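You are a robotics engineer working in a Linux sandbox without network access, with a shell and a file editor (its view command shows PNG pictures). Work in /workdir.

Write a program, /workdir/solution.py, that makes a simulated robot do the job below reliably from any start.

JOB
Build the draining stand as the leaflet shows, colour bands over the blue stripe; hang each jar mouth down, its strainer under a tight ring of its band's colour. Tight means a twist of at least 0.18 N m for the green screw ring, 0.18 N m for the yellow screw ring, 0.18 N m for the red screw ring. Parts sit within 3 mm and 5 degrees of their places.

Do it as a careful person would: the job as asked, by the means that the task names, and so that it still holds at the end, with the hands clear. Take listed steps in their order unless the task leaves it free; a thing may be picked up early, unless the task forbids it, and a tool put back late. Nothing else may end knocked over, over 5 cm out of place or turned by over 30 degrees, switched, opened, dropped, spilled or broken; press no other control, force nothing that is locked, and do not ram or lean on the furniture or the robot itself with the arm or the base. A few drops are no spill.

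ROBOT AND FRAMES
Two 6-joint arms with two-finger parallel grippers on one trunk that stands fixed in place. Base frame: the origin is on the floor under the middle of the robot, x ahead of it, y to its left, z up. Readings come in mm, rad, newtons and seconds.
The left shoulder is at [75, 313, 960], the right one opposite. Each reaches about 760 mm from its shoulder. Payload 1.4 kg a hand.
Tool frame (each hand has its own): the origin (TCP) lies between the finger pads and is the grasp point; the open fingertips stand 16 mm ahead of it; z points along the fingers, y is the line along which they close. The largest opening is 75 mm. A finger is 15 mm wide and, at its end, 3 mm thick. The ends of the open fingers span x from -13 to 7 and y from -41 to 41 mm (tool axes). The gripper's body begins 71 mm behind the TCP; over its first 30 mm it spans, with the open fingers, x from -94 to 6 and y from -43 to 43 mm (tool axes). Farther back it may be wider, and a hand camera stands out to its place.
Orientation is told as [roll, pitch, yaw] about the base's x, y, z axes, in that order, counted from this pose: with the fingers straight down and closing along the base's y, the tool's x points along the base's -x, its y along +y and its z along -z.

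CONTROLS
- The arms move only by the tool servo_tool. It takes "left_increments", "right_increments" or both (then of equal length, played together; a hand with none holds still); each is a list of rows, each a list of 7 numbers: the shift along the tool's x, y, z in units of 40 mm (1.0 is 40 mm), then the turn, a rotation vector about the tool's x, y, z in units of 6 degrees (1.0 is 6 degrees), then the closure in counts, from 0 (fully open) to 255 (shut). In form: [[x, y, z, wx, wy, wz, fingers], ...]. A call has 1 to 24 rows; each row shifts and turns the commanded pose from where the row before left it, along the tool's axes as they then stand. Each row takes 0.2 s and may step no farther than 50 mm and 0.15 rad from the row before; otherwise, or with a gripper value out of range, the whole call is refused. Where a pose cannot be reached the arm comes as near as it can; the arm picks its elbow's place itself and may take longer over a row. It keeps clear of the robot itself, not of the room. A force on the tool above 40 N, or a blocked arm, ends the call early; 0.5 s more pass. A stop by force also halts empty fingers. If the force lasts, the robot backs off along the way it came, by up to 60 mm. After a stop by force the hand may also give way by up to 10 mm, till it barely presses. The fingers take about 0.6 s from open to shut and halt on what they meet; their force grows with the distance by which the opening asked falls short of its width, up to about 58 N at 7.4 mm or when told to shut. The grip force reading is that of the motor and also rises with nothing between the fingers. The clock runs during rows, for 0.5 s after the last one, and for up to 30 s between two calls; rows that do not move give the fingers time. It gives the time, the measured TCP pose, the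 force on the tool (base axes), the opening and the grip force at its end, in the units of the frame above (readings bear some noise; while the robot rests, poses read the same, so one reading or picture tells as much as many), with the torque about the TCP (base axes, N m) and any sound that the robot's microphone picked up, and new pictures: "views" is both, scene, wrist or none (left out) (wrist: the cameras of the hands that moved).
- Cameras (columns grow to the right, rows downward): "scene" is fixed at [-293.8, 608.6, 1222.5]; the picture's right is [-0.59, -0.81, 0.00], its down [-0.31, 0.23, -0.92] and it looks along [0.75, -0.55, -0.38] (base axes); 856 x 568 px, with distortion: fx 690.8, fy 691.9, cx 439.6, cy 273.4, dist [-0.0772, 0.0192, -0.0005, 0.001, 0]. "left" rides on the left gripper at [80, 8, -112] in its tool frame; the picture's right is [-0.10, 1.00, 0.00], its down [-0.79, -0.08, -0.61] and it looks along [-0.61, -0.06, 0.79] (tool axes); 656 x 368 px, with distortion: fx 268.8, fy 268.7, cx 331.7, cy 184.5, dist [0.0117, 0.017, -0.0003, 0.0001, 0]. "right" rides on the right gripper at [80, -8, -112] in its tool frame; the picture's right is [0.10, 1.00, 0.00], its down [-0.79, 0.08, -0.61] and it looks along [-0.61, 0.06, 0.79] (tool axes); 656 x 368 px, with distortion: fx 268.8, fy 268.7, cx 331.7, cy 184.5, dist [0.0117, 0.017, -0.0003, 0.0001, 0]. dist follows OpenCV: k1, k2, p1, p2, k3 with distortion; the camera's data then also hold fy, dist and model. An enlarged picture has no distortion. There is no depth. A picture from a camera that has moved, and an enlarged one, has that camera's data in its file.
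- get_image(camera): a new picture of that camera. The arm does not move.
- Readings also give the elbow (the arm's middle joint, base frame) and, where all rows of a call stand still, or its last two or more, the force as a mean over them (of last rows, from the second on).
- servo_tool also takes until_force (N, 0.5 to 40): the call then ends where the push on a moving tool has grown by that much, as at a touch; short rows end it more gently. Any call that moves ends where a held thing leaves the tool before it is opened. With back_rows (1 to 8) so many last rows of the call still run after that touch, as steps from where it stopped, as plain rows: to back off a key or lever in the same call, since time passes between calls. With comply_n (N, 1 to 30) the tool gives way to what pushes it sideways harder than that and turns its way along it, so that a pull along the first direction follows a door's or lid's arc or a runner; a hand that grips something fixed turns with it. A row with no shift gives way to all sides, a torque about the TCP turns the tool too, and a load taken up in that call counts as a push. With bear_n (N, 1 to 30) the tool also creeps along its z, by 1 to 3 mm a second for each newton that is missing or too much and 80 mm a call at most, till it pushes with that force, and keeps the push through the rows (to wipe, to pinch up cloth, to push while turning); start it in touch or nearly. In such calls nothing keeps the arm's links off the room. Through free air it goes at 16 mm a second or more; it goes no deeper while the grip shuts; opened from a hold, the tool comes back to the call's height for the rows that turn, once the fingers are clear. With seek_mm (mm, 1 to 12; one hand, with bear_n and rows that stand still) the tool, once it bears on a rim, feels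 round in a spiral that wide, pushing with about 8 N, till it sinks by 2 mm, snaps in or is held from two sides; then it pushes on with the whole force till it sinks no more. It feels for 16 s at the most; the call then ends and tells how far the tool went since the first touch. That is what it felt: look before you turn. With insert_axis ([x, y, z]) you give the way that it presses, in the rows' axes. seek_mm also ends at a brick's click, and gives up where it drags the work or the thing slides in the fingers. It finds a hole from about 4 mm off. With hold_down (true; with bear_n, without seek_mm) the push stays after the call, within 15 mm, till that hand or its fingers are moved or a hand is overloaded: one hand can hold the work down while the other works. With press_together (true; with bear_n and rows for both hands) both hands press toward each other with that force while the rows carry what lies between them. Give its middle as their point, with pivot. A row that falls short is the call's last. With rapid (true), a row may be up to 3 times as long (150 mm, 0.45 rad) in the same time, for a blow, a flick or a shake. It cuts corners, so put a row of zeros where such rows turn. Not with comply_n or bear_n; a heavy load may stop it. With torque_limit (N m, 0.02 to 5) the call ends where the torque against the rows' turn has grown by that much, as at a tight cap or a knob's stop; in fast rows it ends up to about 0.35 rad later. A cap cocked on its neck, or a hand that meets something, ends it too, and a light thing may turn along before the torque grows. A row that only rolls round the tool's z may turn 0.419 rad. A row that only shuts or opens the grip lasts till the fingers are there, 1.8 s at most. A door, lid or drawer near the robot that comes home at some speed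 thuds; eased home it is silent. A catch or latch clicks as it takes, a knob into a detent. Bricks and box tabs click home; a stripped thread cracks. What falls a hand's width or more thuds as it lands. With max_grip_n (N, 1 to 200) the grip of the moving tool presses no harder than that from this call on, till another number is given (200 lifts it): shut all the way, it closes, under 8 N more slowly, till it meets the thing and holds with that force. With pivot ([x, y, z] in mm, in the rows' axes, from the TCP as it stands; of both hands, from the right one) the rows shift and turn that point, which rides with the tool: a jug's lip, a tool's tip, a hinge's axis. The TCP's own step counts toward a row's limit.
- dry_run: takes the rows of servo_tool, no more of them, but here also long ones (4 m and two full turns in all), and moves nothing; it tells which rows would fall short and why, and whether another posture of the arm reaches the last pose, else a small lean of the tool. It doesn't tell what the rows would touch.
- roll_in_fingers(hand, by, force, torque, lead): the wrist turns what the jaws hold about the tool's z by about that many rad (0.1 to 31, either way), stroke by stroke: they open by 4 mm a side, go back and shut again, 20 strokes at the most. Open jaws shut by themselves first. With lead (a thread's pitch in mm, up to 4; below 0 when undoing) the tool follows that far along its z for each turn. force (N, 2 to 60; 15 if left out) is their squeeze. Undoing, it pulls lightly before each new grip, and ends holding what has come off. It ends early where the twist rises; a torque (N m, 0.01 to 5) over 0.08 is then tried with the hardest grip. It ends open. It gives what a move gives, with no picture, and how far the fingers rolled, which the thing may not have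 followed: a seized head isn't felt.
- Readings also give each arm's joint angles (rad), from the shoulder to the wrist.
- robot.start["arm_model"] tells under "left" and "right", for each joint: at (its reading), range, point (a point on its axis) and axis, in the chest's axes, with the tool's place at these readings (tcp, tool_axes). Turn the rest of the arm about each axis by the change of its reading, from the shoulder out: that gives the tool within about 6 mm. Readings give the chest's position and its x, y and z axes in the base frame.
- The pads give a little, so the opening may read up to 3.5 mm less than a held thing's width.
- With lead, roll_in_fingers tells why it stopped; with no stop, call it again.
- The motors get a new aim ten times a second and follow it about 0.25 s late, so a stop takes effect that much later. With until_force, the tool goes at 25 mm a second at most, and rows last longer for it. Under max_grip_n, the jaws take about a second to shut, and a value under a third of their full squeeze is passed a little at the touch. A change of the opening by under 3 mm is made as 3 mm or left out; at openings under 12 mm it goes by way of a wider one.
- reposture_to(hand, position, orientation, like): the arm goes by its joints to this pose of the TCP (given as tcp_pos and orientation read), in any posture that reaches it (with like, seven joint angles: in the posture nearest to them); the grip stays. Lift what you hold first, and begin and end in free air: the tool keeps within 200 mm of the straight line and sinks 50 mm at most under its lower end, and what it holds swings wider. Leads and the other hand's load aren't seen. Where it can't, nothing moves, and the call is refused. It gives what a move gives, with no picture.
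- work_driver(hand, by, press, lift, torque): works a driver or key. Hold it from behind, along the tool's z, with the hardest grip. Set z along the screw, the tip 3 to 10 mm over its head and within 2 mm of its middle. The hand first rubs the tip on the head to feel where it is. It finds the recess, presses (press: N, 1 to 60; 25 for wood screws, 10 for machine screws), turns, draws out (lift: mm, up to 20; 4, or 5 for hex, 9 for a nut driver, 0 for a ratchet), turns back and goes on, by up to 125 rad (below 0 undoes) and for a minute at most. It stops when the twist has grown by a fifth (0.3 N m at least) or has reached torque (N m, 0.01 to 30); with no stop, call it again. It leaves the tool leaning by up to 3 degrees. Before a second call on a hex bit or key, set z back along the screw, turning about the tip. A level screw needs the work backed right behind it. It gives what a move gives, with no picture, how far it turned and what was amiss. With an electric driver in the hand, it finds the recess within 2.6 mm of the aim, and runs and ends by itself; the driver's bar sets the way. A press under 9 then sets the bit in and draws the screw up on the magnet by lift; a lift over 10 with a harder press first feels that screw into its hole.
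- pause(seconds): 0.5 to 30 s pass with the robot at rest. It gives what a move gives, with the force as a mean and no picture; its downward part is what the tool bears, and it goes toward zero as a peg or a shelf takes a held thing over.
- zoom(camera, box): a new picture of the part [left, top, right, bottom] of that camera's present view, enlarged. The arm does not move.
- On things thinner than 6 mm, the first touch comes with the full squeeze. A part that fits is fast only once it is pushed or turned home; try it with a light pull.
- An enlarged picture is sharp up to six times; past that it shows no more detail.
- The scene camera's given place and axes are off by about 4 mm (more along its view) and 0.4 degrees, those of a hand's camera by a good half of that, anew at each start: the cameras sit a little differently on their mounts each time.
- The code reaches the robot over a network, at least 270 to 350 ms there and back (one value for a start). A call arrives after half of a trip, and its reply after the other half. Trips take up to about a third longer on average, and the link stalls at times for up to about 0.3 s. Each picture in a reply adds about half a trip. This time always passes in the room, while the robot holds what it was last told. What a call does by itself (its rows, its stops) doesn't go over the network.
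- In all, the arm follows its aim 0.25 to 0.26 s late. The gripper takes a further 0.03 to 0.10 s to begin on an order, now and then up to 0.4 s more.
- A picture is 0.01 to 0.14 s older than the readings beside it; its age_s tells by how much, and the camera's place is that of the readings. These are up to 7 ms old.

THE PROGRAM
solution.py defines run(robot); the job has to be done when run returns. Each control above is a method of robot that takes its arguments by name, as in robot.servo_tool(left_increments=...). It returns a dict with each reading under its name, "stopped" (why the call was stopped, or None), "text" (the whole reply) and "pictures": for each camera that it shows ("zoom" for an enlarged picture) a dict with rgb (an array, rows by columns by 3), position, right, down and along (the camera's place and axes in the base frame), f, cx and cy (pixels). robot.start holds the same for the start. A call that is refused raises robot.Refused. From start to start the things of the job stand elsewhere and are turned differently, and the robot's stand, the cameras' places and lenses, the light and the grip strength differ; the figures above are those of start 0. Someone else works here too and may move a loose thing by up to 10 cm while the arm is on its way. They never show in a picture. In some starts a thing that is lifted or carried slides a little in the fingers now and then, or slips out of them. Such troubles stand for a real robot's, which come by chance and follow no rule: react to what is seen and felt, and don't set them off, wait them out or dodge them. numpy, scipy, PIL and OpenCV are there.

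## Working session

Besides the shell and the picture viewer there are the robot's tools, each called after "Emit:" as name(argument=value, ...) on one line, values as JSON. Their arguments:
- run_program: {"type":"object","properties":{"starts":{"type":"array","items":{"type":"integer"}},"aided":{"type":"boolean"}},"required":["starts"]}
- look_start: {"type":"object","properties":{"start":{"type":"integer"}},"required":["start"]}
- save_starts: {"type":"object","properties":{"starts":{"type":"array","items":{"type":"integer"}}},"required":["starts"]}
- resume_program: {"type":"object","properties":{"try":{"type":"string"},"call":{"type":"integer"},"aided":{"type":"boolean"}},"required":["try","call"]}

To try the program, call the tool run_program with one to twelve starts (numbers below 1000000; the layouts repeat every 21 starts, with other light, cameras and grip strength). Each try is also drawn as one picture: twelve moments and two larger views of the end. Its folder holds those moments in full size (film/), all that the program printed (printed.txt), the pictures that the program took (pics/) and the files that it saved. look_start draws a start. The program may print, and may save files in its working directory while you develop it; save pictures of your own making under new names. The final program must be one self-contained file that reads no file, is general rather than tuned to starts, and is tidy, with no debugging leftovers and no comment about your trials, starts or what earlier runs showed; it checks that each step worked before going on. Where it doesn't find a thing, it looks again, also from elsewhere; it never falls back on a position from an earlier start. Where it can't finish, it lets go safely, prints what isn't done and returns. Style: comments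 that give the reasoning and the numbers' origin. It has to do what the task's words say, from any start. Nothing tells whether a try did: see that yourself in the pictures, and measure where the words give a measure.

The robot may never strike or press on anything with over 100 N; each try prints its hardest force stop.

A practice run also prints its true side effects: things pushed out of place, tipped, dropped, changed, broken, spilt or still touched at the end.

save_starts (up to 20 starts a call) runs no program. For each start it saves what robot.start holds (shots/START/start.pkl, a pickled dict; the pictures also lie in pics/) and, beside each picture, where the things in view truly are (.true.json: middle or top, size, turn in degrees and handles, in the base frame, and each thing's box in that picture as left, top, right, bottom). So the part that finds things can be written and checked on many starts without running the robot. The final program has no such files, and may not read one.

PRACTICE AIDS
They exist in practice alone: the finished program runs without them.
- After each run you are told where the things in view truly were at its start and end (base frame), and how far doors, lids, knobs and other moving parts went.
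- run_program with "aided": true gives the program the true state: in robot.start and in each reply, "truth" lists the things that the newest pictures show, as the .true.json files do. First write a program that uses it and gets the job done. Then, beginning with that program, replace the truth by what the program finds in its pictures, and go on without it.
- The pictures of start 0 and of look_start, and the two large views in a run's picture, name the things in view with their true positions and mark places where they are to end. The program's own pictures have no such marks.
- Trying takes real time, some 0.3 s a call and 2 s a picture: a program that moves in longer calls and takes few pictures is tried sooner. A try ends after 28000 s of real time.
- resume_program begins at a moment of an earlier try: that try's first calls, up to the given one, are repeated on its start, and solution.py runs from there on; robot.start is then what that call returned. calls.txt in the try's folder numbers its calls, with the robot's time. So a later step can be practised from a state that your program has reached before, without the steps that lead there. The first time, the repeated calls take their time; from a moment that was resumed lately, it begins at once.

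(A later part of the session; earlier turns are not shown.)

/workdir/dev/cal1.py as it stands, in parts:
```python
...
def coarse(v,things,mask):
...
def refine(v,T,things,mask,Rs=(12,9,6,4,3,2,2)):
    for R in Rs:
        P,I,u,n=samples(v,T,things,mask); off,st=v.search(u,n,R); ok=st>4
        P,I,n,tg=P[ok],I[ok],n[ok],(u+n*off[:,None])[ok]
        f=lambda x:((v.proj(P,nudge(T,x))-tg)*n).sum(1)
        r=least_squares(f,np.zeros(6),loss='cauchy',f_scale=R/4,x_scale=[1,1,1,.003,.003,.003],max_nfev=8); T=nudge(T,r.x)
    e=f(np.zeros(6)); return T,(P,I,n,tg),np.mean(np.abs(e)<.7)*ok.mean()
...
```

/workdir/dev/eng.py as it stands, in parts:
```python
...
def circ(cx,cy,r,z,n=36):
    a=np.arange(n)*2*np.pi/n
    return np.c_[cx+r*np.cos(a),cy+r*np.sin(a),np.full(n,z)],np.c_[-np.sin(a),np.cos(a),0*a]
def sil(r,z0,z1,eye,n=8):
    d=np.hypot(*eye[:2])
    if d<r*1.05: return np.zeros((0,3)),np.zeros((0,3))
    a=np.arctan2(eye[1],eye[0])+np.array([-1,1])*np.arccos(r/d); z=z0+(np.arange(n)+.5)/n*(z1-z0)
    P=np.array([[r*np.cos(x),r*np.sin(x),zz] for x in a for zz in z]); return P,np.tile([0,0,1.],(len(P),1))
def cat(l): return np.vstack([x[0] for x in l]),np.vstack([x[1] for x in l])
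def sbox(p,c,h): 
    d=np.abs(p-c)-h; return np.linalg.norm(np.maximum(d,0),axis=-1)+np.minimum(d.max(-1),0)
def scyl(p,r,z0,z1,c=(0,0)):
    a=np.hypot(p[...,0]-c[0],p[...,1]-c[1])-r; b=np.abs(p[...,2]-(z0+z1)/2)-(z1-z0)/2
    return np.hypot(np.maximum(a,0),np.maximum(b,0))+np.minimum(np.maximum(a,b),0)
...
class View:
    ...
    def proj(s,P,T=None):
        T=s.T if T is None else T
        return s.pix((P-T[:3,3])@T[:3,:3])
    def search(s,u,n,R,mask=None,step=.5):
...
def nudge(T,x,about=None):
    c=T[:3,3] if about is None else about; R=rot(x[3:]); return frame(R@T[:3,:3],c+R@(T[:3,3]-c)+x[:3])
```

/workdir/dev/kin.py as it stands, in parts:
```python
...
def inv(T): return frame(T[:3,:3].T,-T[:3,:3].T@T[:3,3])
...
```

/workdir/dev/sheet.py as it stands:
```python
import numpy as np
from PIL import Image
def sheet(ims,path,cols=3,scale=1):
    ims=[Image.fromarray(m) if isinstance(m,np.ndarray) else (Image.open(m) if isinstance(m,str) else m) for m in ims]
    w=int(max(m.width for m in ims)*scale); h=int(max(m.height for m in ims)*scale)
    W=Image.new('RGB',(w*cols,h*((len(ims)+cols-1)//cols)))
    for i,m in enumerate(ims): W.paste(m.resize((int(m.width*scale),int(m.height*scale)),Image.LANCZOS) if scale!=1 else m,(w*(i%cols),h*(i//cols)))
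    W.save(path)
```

View /workdir/view/a.png

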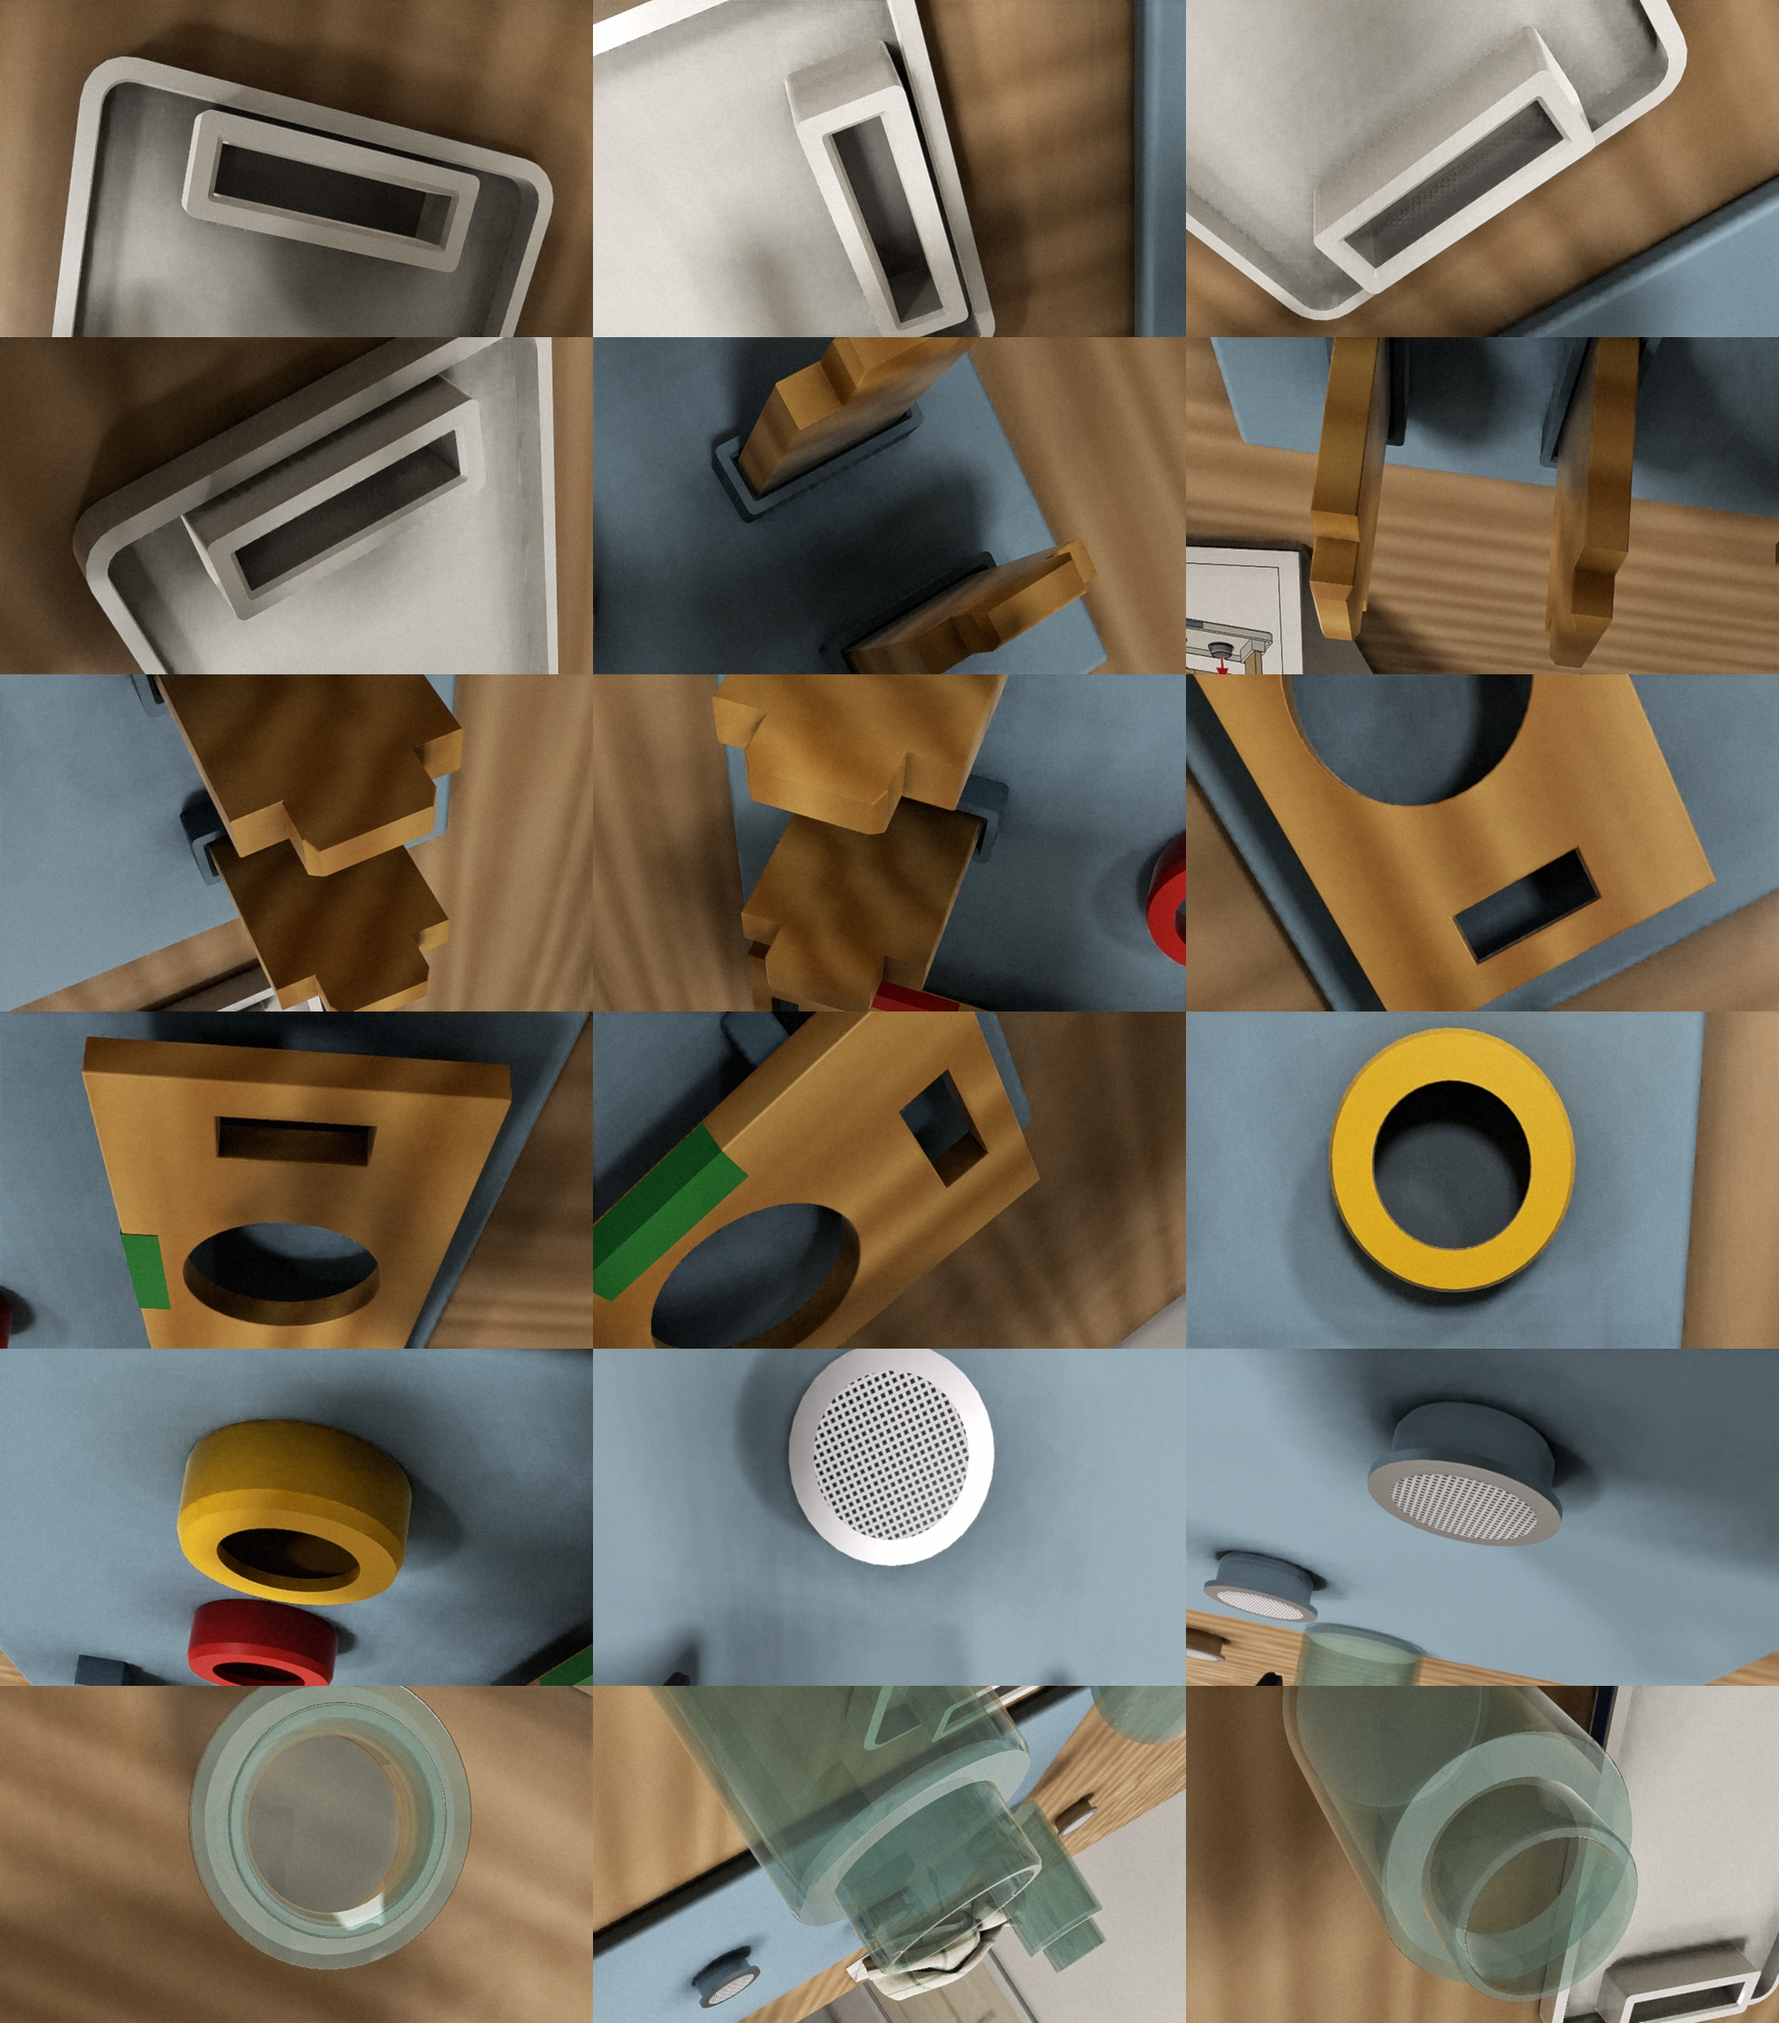

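```bash
cd /workdir/dev; cat > dims.py <<'EOF'
import pickle,sys
from eng import *
import eng
from cal1 import coarse, refine
from sheet import sheet
from scipy.optimize import least_squares
np.set_printoptions(precision=2,suppress=True,linewidth=200)
L=pickle.load(open('../runs/007_start0/log.pkl','rb')); _,things,M=pickle.load(open('cal1_0.pkl','rb'))
def near(k,p): return min((O for kk,O in things if kk==k),key=lambda O:np.linalg.norm(O[:2,3]-p))
def seg(a,b,n=10): 
    a,b=np.array(a,float),np.array(b,float); s=(np.arange(n)+1)/(n+1); return a+s[:,None]*(b-a),np.tile((b-a)/np.linalg.norm(b-a),(n,1))
def rc(cx,a,b,z,m=0,n=10): return cat([seg((cx+s*a,-b+m,z),(cx+s*a,b-m,z),n) for s in(-1,1)]+[seg((cx-a+m,s*b,z),(cx+a-m,s*b,z),n//2) for s in(-1,1)])
def m_sock(p,eye): return cat([rc(-p['x'],p['a'],p['b'],23,2),rc(-p['x'],p['a1'],p['b1'],23),rc(-p['x'],p['a2'],p['b2'],p['z2']),seg((-141,-44,p['h']),(-141,44,p['h'])),seg((-141+p['w'],-44,p['h']),(-141+p['w'],44,p['h']))]+[seg((-130,s*y,p['h']),(-80,s*y,p['h'])) for s in(-1,1) for y in(54,54-p['w'])])
def m_leg(p,eye):
    o=[]; z=p['sh']
    for x in(-1,1):
        for y in(-1,1): o+=[seg((5*x,25*y,-20),(5*x,25*y,z)),seg((5*x,25*y,z),(5*x,p['w']*y,z),4),seg((p['t']*x,p['w']*y,z),(p['t']*x,p['w']*y,p['z1']),4),seg((p['t']*x,p['w']*y,p['z1']),(p['t2']*x,p['w2']*y,40.5),3)]
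        o+=[seg((p['t2']*x,-p['w2'],40.5),(p['t2']*x,p['w2'],40.5),6),seg((-5,25*x,z),(5,25*x,z),4),seg((-p['t2'],p['w2']*x,40.5),(p['t2'],p['w2']*x,40.5),4),seg((-p['t'],p['w']*x,p['z1']),(p['t'],p['w']*x,p['z1']),4)]
    return cat(o)
def m_bar(p,eye): return cat([rc(-p['x'],p['a'],p['b'],4),circ(-p['hx'],0,p['r'],4),seg((-138,-37,4),(-138,37,4)),seg((-138,-37,-4),(-138,37,-4))]+[seg((-138,s*37,4),(-60,s*37,4),14) for s in(-1,1)])
def m_ring(p,eye): return cat([circ(0,0,p['ri'],8),circ(0,0,p['rt'],8),circ(0,0,23,p['z1']),circ(0,0,p['ri'],p['z2']),sil(23,-7,5,eye),circ(0,0,23,-8)])
def m_str(p,eye): return cat([circ(0,0,19,6.5),circ(0,0,19,p['z1']),sil(p['r'],-4,3,eye),circ(0,0,p['rb'],-6.5)])
def m_jar(p,eye): return cat([circ(0,0,p['rn'],51),circ(0,0,p['ri'],51),circ(0,0,28,p['sh']),circ(0,0,p['rn'],p['sh']),sil(28,-45,30,eye),sil(p['rn'],35,50,eye),circ(0,0,28,-51)])
S={'sock':(m_sock,'dish',(540,90),dict(x=124,a=10.5,b=30.5,a1=6.5,b1=26.5,a2=5.5,b2=25.5,z2=21,h=14,w=4),lambda q:np.minimum(sbox(q,(-124,0,11),(10,30,8)),9)),
'leg':(m_leg,'leg',(598,380),dict(sh=24.5,w=14,t=5,z1=35.5,t2=3.5,w2=11),lambda q:np.minimum(sbox(q,(0,0,-8),(4.8,24.8,32)),sbox(q,(0,0,28),(4,12,11)))),
'bar':(m_bar,'bar',(513,490),dict(x=124,a=5.5,b=14.7,hx=74,r=25),lambda q:sbox(q,(0,0,0),(137.5,36.5,3.5))),
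'ring':(m_ring,'ring',(409,383),dict(ri=15,rt=21.5,z1=6,z2=5),lambda q:np.maximum(scyl(q,22.7,-8,7),-scyl(q,15.5,-20,20))),
'str':(m_str,'strainer',(430,-221),dict(z1=4.5,r=16,rb=15),lambda q:np.minimum(scyl(q,18.8,5,6.5),scyl(q,15,-6.5,6))),
'jar':(m_jar,'jar',(425,72),dict(rn=19,ri=17,sh=33),lambda q:q[...,0]*0+1)}
ims=[]
for name,(mod,kind,pos,p0,sd) in S.items():
    V=[];Ts=[]
    for h,n,r,z in L:
        if n!=name: continue
        v=View(r['pictures'][h]); T=max((refine(v,T0,things,M[h]) for T0 in coarse(v,things,M[h])[:3]),key=lambda x:x[2]*len(x[1][0]))[0]
        for pp in ([pos] if name!='leg' else [(598,380),(598,317)]): V.append(View(z,1.)); Ts.append(inv(near(kind,pp))@T)
    keys=list(p0); x=np.array([p0[k] for k in keys],float); n=len(x)
    for it,R in enumerate((14,10,6,4,3,3,2.5,2,2)):
        obs=[]
        for v,T in zip(V,Ts):
            P,t=mod(dict(zip(keys,x)),T[:3,3]); d=T[:3,3]-P; d/=np.linalg.norm(d,axis=1)[:,None]
            u=v.proj(P,T); ok=(sd(P[:,None]+d[:,None]*np.arange(1,60,1.)[None,:,None]).min(1)>0)&(u>5).all(1)&(u<[v.w-5,v.h-5]).all(1)
            tt=v.proj(P+t*.1,T)-u; tt/=np.linalg.norm(tt,axis=1)[:,None]; nn=np.c_[tt[:,1],-tt[:,0]]
            off,st=v.search(u,nn,R); ok&=st>1.5; obs.append((ok,nn,u+nn*off[:,None],T[:3,3].copy()))
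        def f(y):
            o=[(y[:n]-[p0[k] for k in keys])*(1 if it>2 else 100)]
            for j,(v,T,(ok,nn,tg,eye)) in enumerate(zip(V,Ts,obs)):
                w=y[n+6*j:n+6*j+6]
                o.append((((v.proj(mod(dict(zip(keys,y[:n])),eye)[0],nudge(T,np.r_[w[:3],w[3:]/200],np.zeros(3)))-tg)*nn).sum(1))[ok]); o.append(w*.3)
            return np.concatenate(o)
        r=least_squares(f,np.r_[x,np.zeros(6*len(V))],loss='cauchy',f_scale=R/4,max_nfev=6); x=r.x[:n]
        Ts=[nudge(T,np.r_[r.x[n+6*j:n+6*j+3],r.x[n+6*j+3:n+6*j+6]/200],np.zeros(3)) for j,T in enumerate(Ts)]
    print(name,{k:round(float(a),2) for k,a in zip(keys,x)},'med',np.median(np.abs(r.fun)))
    for j,(v,T,o) in enumerate(zip(V,Ts,obs)):
        if name=='leg' and j%2: im=ims[-1]
        else: im=v.rgb.copy(); ims.append(im)
        for q in v.proj(mod(dict(zip(keys,x)),T[:3,3])[0],T)[o[0]]: cv2.circle(im,tuple((q*16).astype(int)),22,(255,0,255),-1,cv2.LINE_AA,4)
sheet([ims[i] for i in(0,1,5,6,7,9,12,14,16)],'../view/a.png',3)
EOF
python3 dims.py
```

```text
sock {'x': 124.2, 'a': 10.34, 'b': 30.02, 'a1': 4.74, 'b1': 26.2, 'a2': 4.84, 'b2': 25.01, 'z2': 21.64, 'h': 13.52, 'w': 4.63} med 0.18482669688733888
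leg {'sh': 26.36, 'w': 13.94, 't': 4.89, 'z1': 37.35, 't2': 3.49, 'w2': 12.04} med 0.18185067058218668
bar {'x': 124.15, 'a': 5.68, 'b': 14.79, 'hx': 73.94, 'r': 24.41} med 0.16776759211989004
ring {'ri': 14.56, 'rt': 21.81, 'z1': 5.01, 'z2': 5.0} med 0.15857515549806228Traceback (most recent call last):
  File "/workdir/dev/dims.py", line 51, in <module>
    r=least_squares(f,np.r_[x,np.zeros(6*len(V))],loss='cauchy',f_scale=R/4,max_nfev=6); x=r.x[:n]
    return func(*args, **kwargs)
    result = trf(vector_fun.fun, vector_fun.jac, x0, f0, J0, lb, ub, ftol, xtol,
                 gtol, max_nfev, x_scale, loss_function, tr_solver,
                 tr_options.copy(), verbose, callback=callback_wrapped)
    return trf_no_bounds(
        fun, jac, x0, f0, J0, ftol, xtol, gtol, max_nfev, x_scale,
        loss_function, tr_solver, tr_options, verbose, callback=callback)
    f_new = fun(x_new)
    self._update_fun()
    ~~~~~~~~~~~~~~~~^^
    self.f = self.fun_wrapped(xp_copy(self.x))
             ~~~~~~~~~~~~~~~~^^^^^^^^^^^^^^^^^
    return np.atleast_1d(self.fun(x))
                         ~~~~~~~~^^^
    return self.f(x, *self.args, **self.kwargs)
           ~~~~~~^^^^^^^^^^^^^^^^^^^^^^^^^^^^^^
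  File "/workdir/dev/dims.py", line 49, in f
    o.append((((v.proj(mod(dict(zip(keys,y[:n])),eye)[0],nudge(T,np.r_[w[:3],w[3:]/200],np.zeros(3)))-tg)*nn).sum(1))[ok]); o.append(w*.3)
                ~~~~~~~~~~~~~~~~~~~~~~~~~~~~~~~~~~~~~~~~~~~~~~~~~~~~~~~~~~~~~~~~~~~~~~~~~~~~~~~~~~~~~^~~
ValueError: operands could not be broadcast together with shapes (124,2) (108,2) 
```

View /workdir/view/a.png

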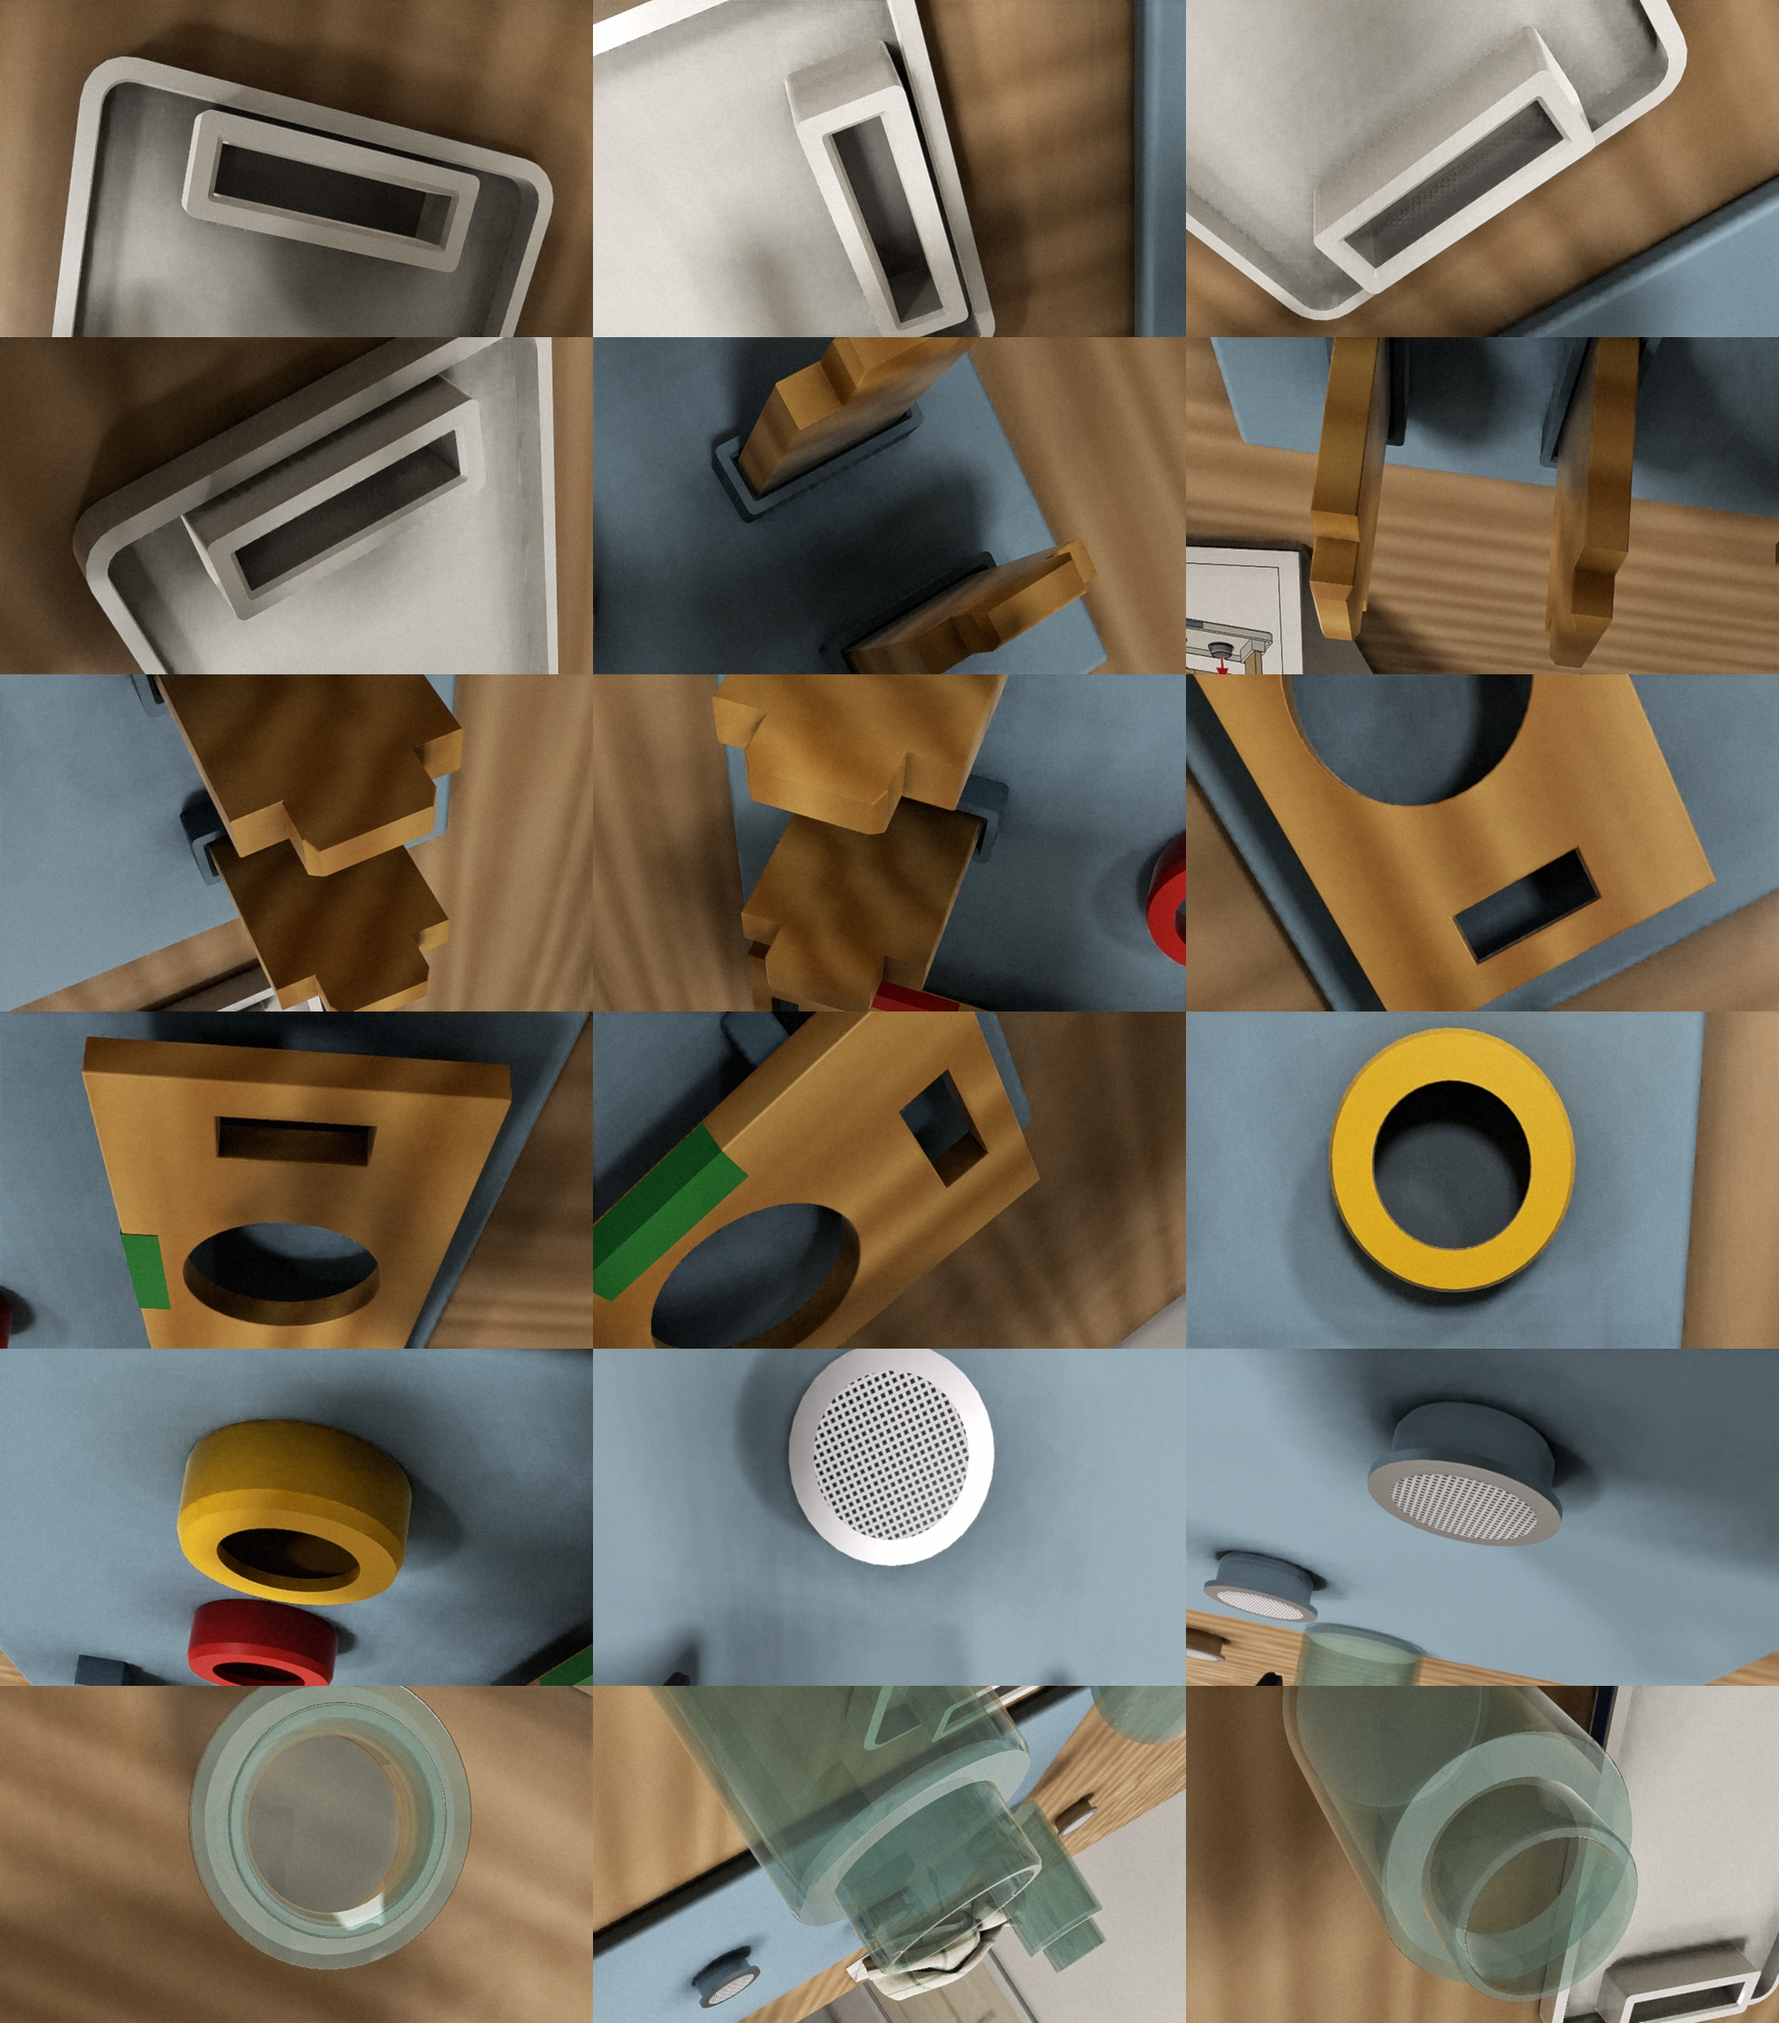

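```bash
cd /workdir; ls; ls dev runs; wc -l dev/*.py; cat solution.py
```

```text
dev
pics
runs
shots
solution.py
start0
view
dev:
__pycache__
boxpnp.py
cal1.py
cal1_0.pkl
cal1_14.pkl
cal1_8.pkl
cal1_9.pkl
cal2.py
cal2_0.pkl
cal2_14.pkl
cal2_8.pkl
cal2_9.pkl
cal3.py
cal4.py
dims.py
eng.py
grip_view.py
k2.py
kin.py
meas.py
sheet.py

runs:
003_start0
004_start0
005_start0
005_start14
005_start8
005_start9
006_start0
006_start2
006_start9
007_start0
   41 dev/boxpnp.py
   56 dev/cal1.py
   29 dev/cal2.py
   33 dev/cal3.py
   49 dev/cal4.py
   58 dev/dims.py
   92 dev/eng.py
   12 dev/grip_view.py
   32 dev/k2.py
   48 dev/kin.py
   30 dev/meas.py
    8 dev/sheet.py
  488 total
import sys, os, time, pickle
sys.path.insert(0,'/workdir/dev')
from k2 import *
from eng import sdf, from_truth, wp
np.set_printoptions(precision=2,suppress=True,linewidth=200)
SP=np.array([(x,s*y,z,r) for s in(-1,1) for x,y,z,r in[(0,40,12,6),(-5,42,-8,12),(-10,46,-32,16),(-35,46,-35,16),(-60,46,-45,16),(-85,46,-52,14),(-20,20,-70,25),(-70,20,-70,25)]]+[(89,0,-120,20),(50,0,-120,10),(20,0,-120,10),(-44,0,-110,35),(-44,0,-160,35),(-100,0,-170,45)],float)
def clear(T,things):
    P=wp(T,SP[:,:3]); d=P[:,2]-745
    for k,O in things: d=np.minimum(d,sdf(k,wp(inv(O),P)))
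    return min((d-SP[:,3]).min(),760-P[:,0].max())
def aimed(h,P,d0,dist,u,v,C,things):
    d0=np.array(d0,float); d0/=np.linalg.norm(d0); ray=np.array([(u-331.7)/268.8,(v-184.5)/268.8,1]); ray/=np.linalg.norm(ray); best=None
    rng=np.random.default_rng(0)
    for i in range(1500):
        d=d0+rng.normal(size=3)*.2; d/=np.linalg.norm(d); ds=dist*rng.uniform(1,1.4)
        T=frame(rot(d*rng.uniform(0,6.3))@Ro.align_vectors([d],[ray])[0].as_matrix(),P-d*ds)@inv(C); a=ik(T,h)
        if a is None: continue
        c=np.linalg.norm(d-d0)+ds/dist
        if (best is None or c<best[0]) and clear(T,things)>15: best=(c,a)
def run(robot):
    g=Rig(robot); st=robot.start; log=[]; things=from_truth(st['truth'])
    C={h:inv(read_pose(st,h))@frame(np.array([st['pictures'][h][k] for k in('right','down','along')]).T,st['pictures'][h]['position']) for h in SG}
    jobs=[('left','sock',[540,214,756],d,170) for d in([.1,0,-1],[.7,0,-1],[.3,.6,-1],[.3,-.7,-1])]
    jobs+=[('left','leg',[598,347,800],d,200) for d in([.4,0,-1],[1,0,-.6],[.3,-1,-.9],[.3,1,-1])]
    jobs+=[('left','bar',[410,494,769],d,170) for d in([0,0,-1],[.8,0,-.6],[0,.8,-.6])]
    jobs+=[('left','ring',[409,383,757],d,160) for d in([0,0,-1],[1,0,-.5])]
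    jobs+=[('right','str',[430,-221,755],d,160) for d in([0,0,-1],[1,0,-.4])]
    jobs+=[('left','jar',[425,72,825],d,160) for d in([0,0,-1],[.5,-1,-.3],[.5,-.6,-1])]
    home=dict(g.cmd)
    for h,n,P,d,dist in jobs:
        a=aimed(h,np.array(P,float),d,dist,331,85,C[h],things)
        if a is None: print('none',n,d); continue
        off=np.radians([-.32,-.25,-.47,-1.63,-1.14,1.36] if h=='left' else [.27,-.09,.09,-2.14,1.41,.1])*SG[h]+np.radians([0,-.4,.3,.4,0,0])
        g.go(h,home[h]); pre=a.copy(); pre[1]-=.35
        g.go(h,pre)
        r=g.go(h,a-off,still=2,views='wrist'); z=robot.zoom(camera=h,box=[331-100,85-56,331+100,85+56])
        log.append((h,n,r,z['pictures']['zoom']))
        g.go(h,pre)
        if h=='right' or n=='ring': g.go(h,home[h])
    pickle.dump(log,open('log.pkl','wb'))
```

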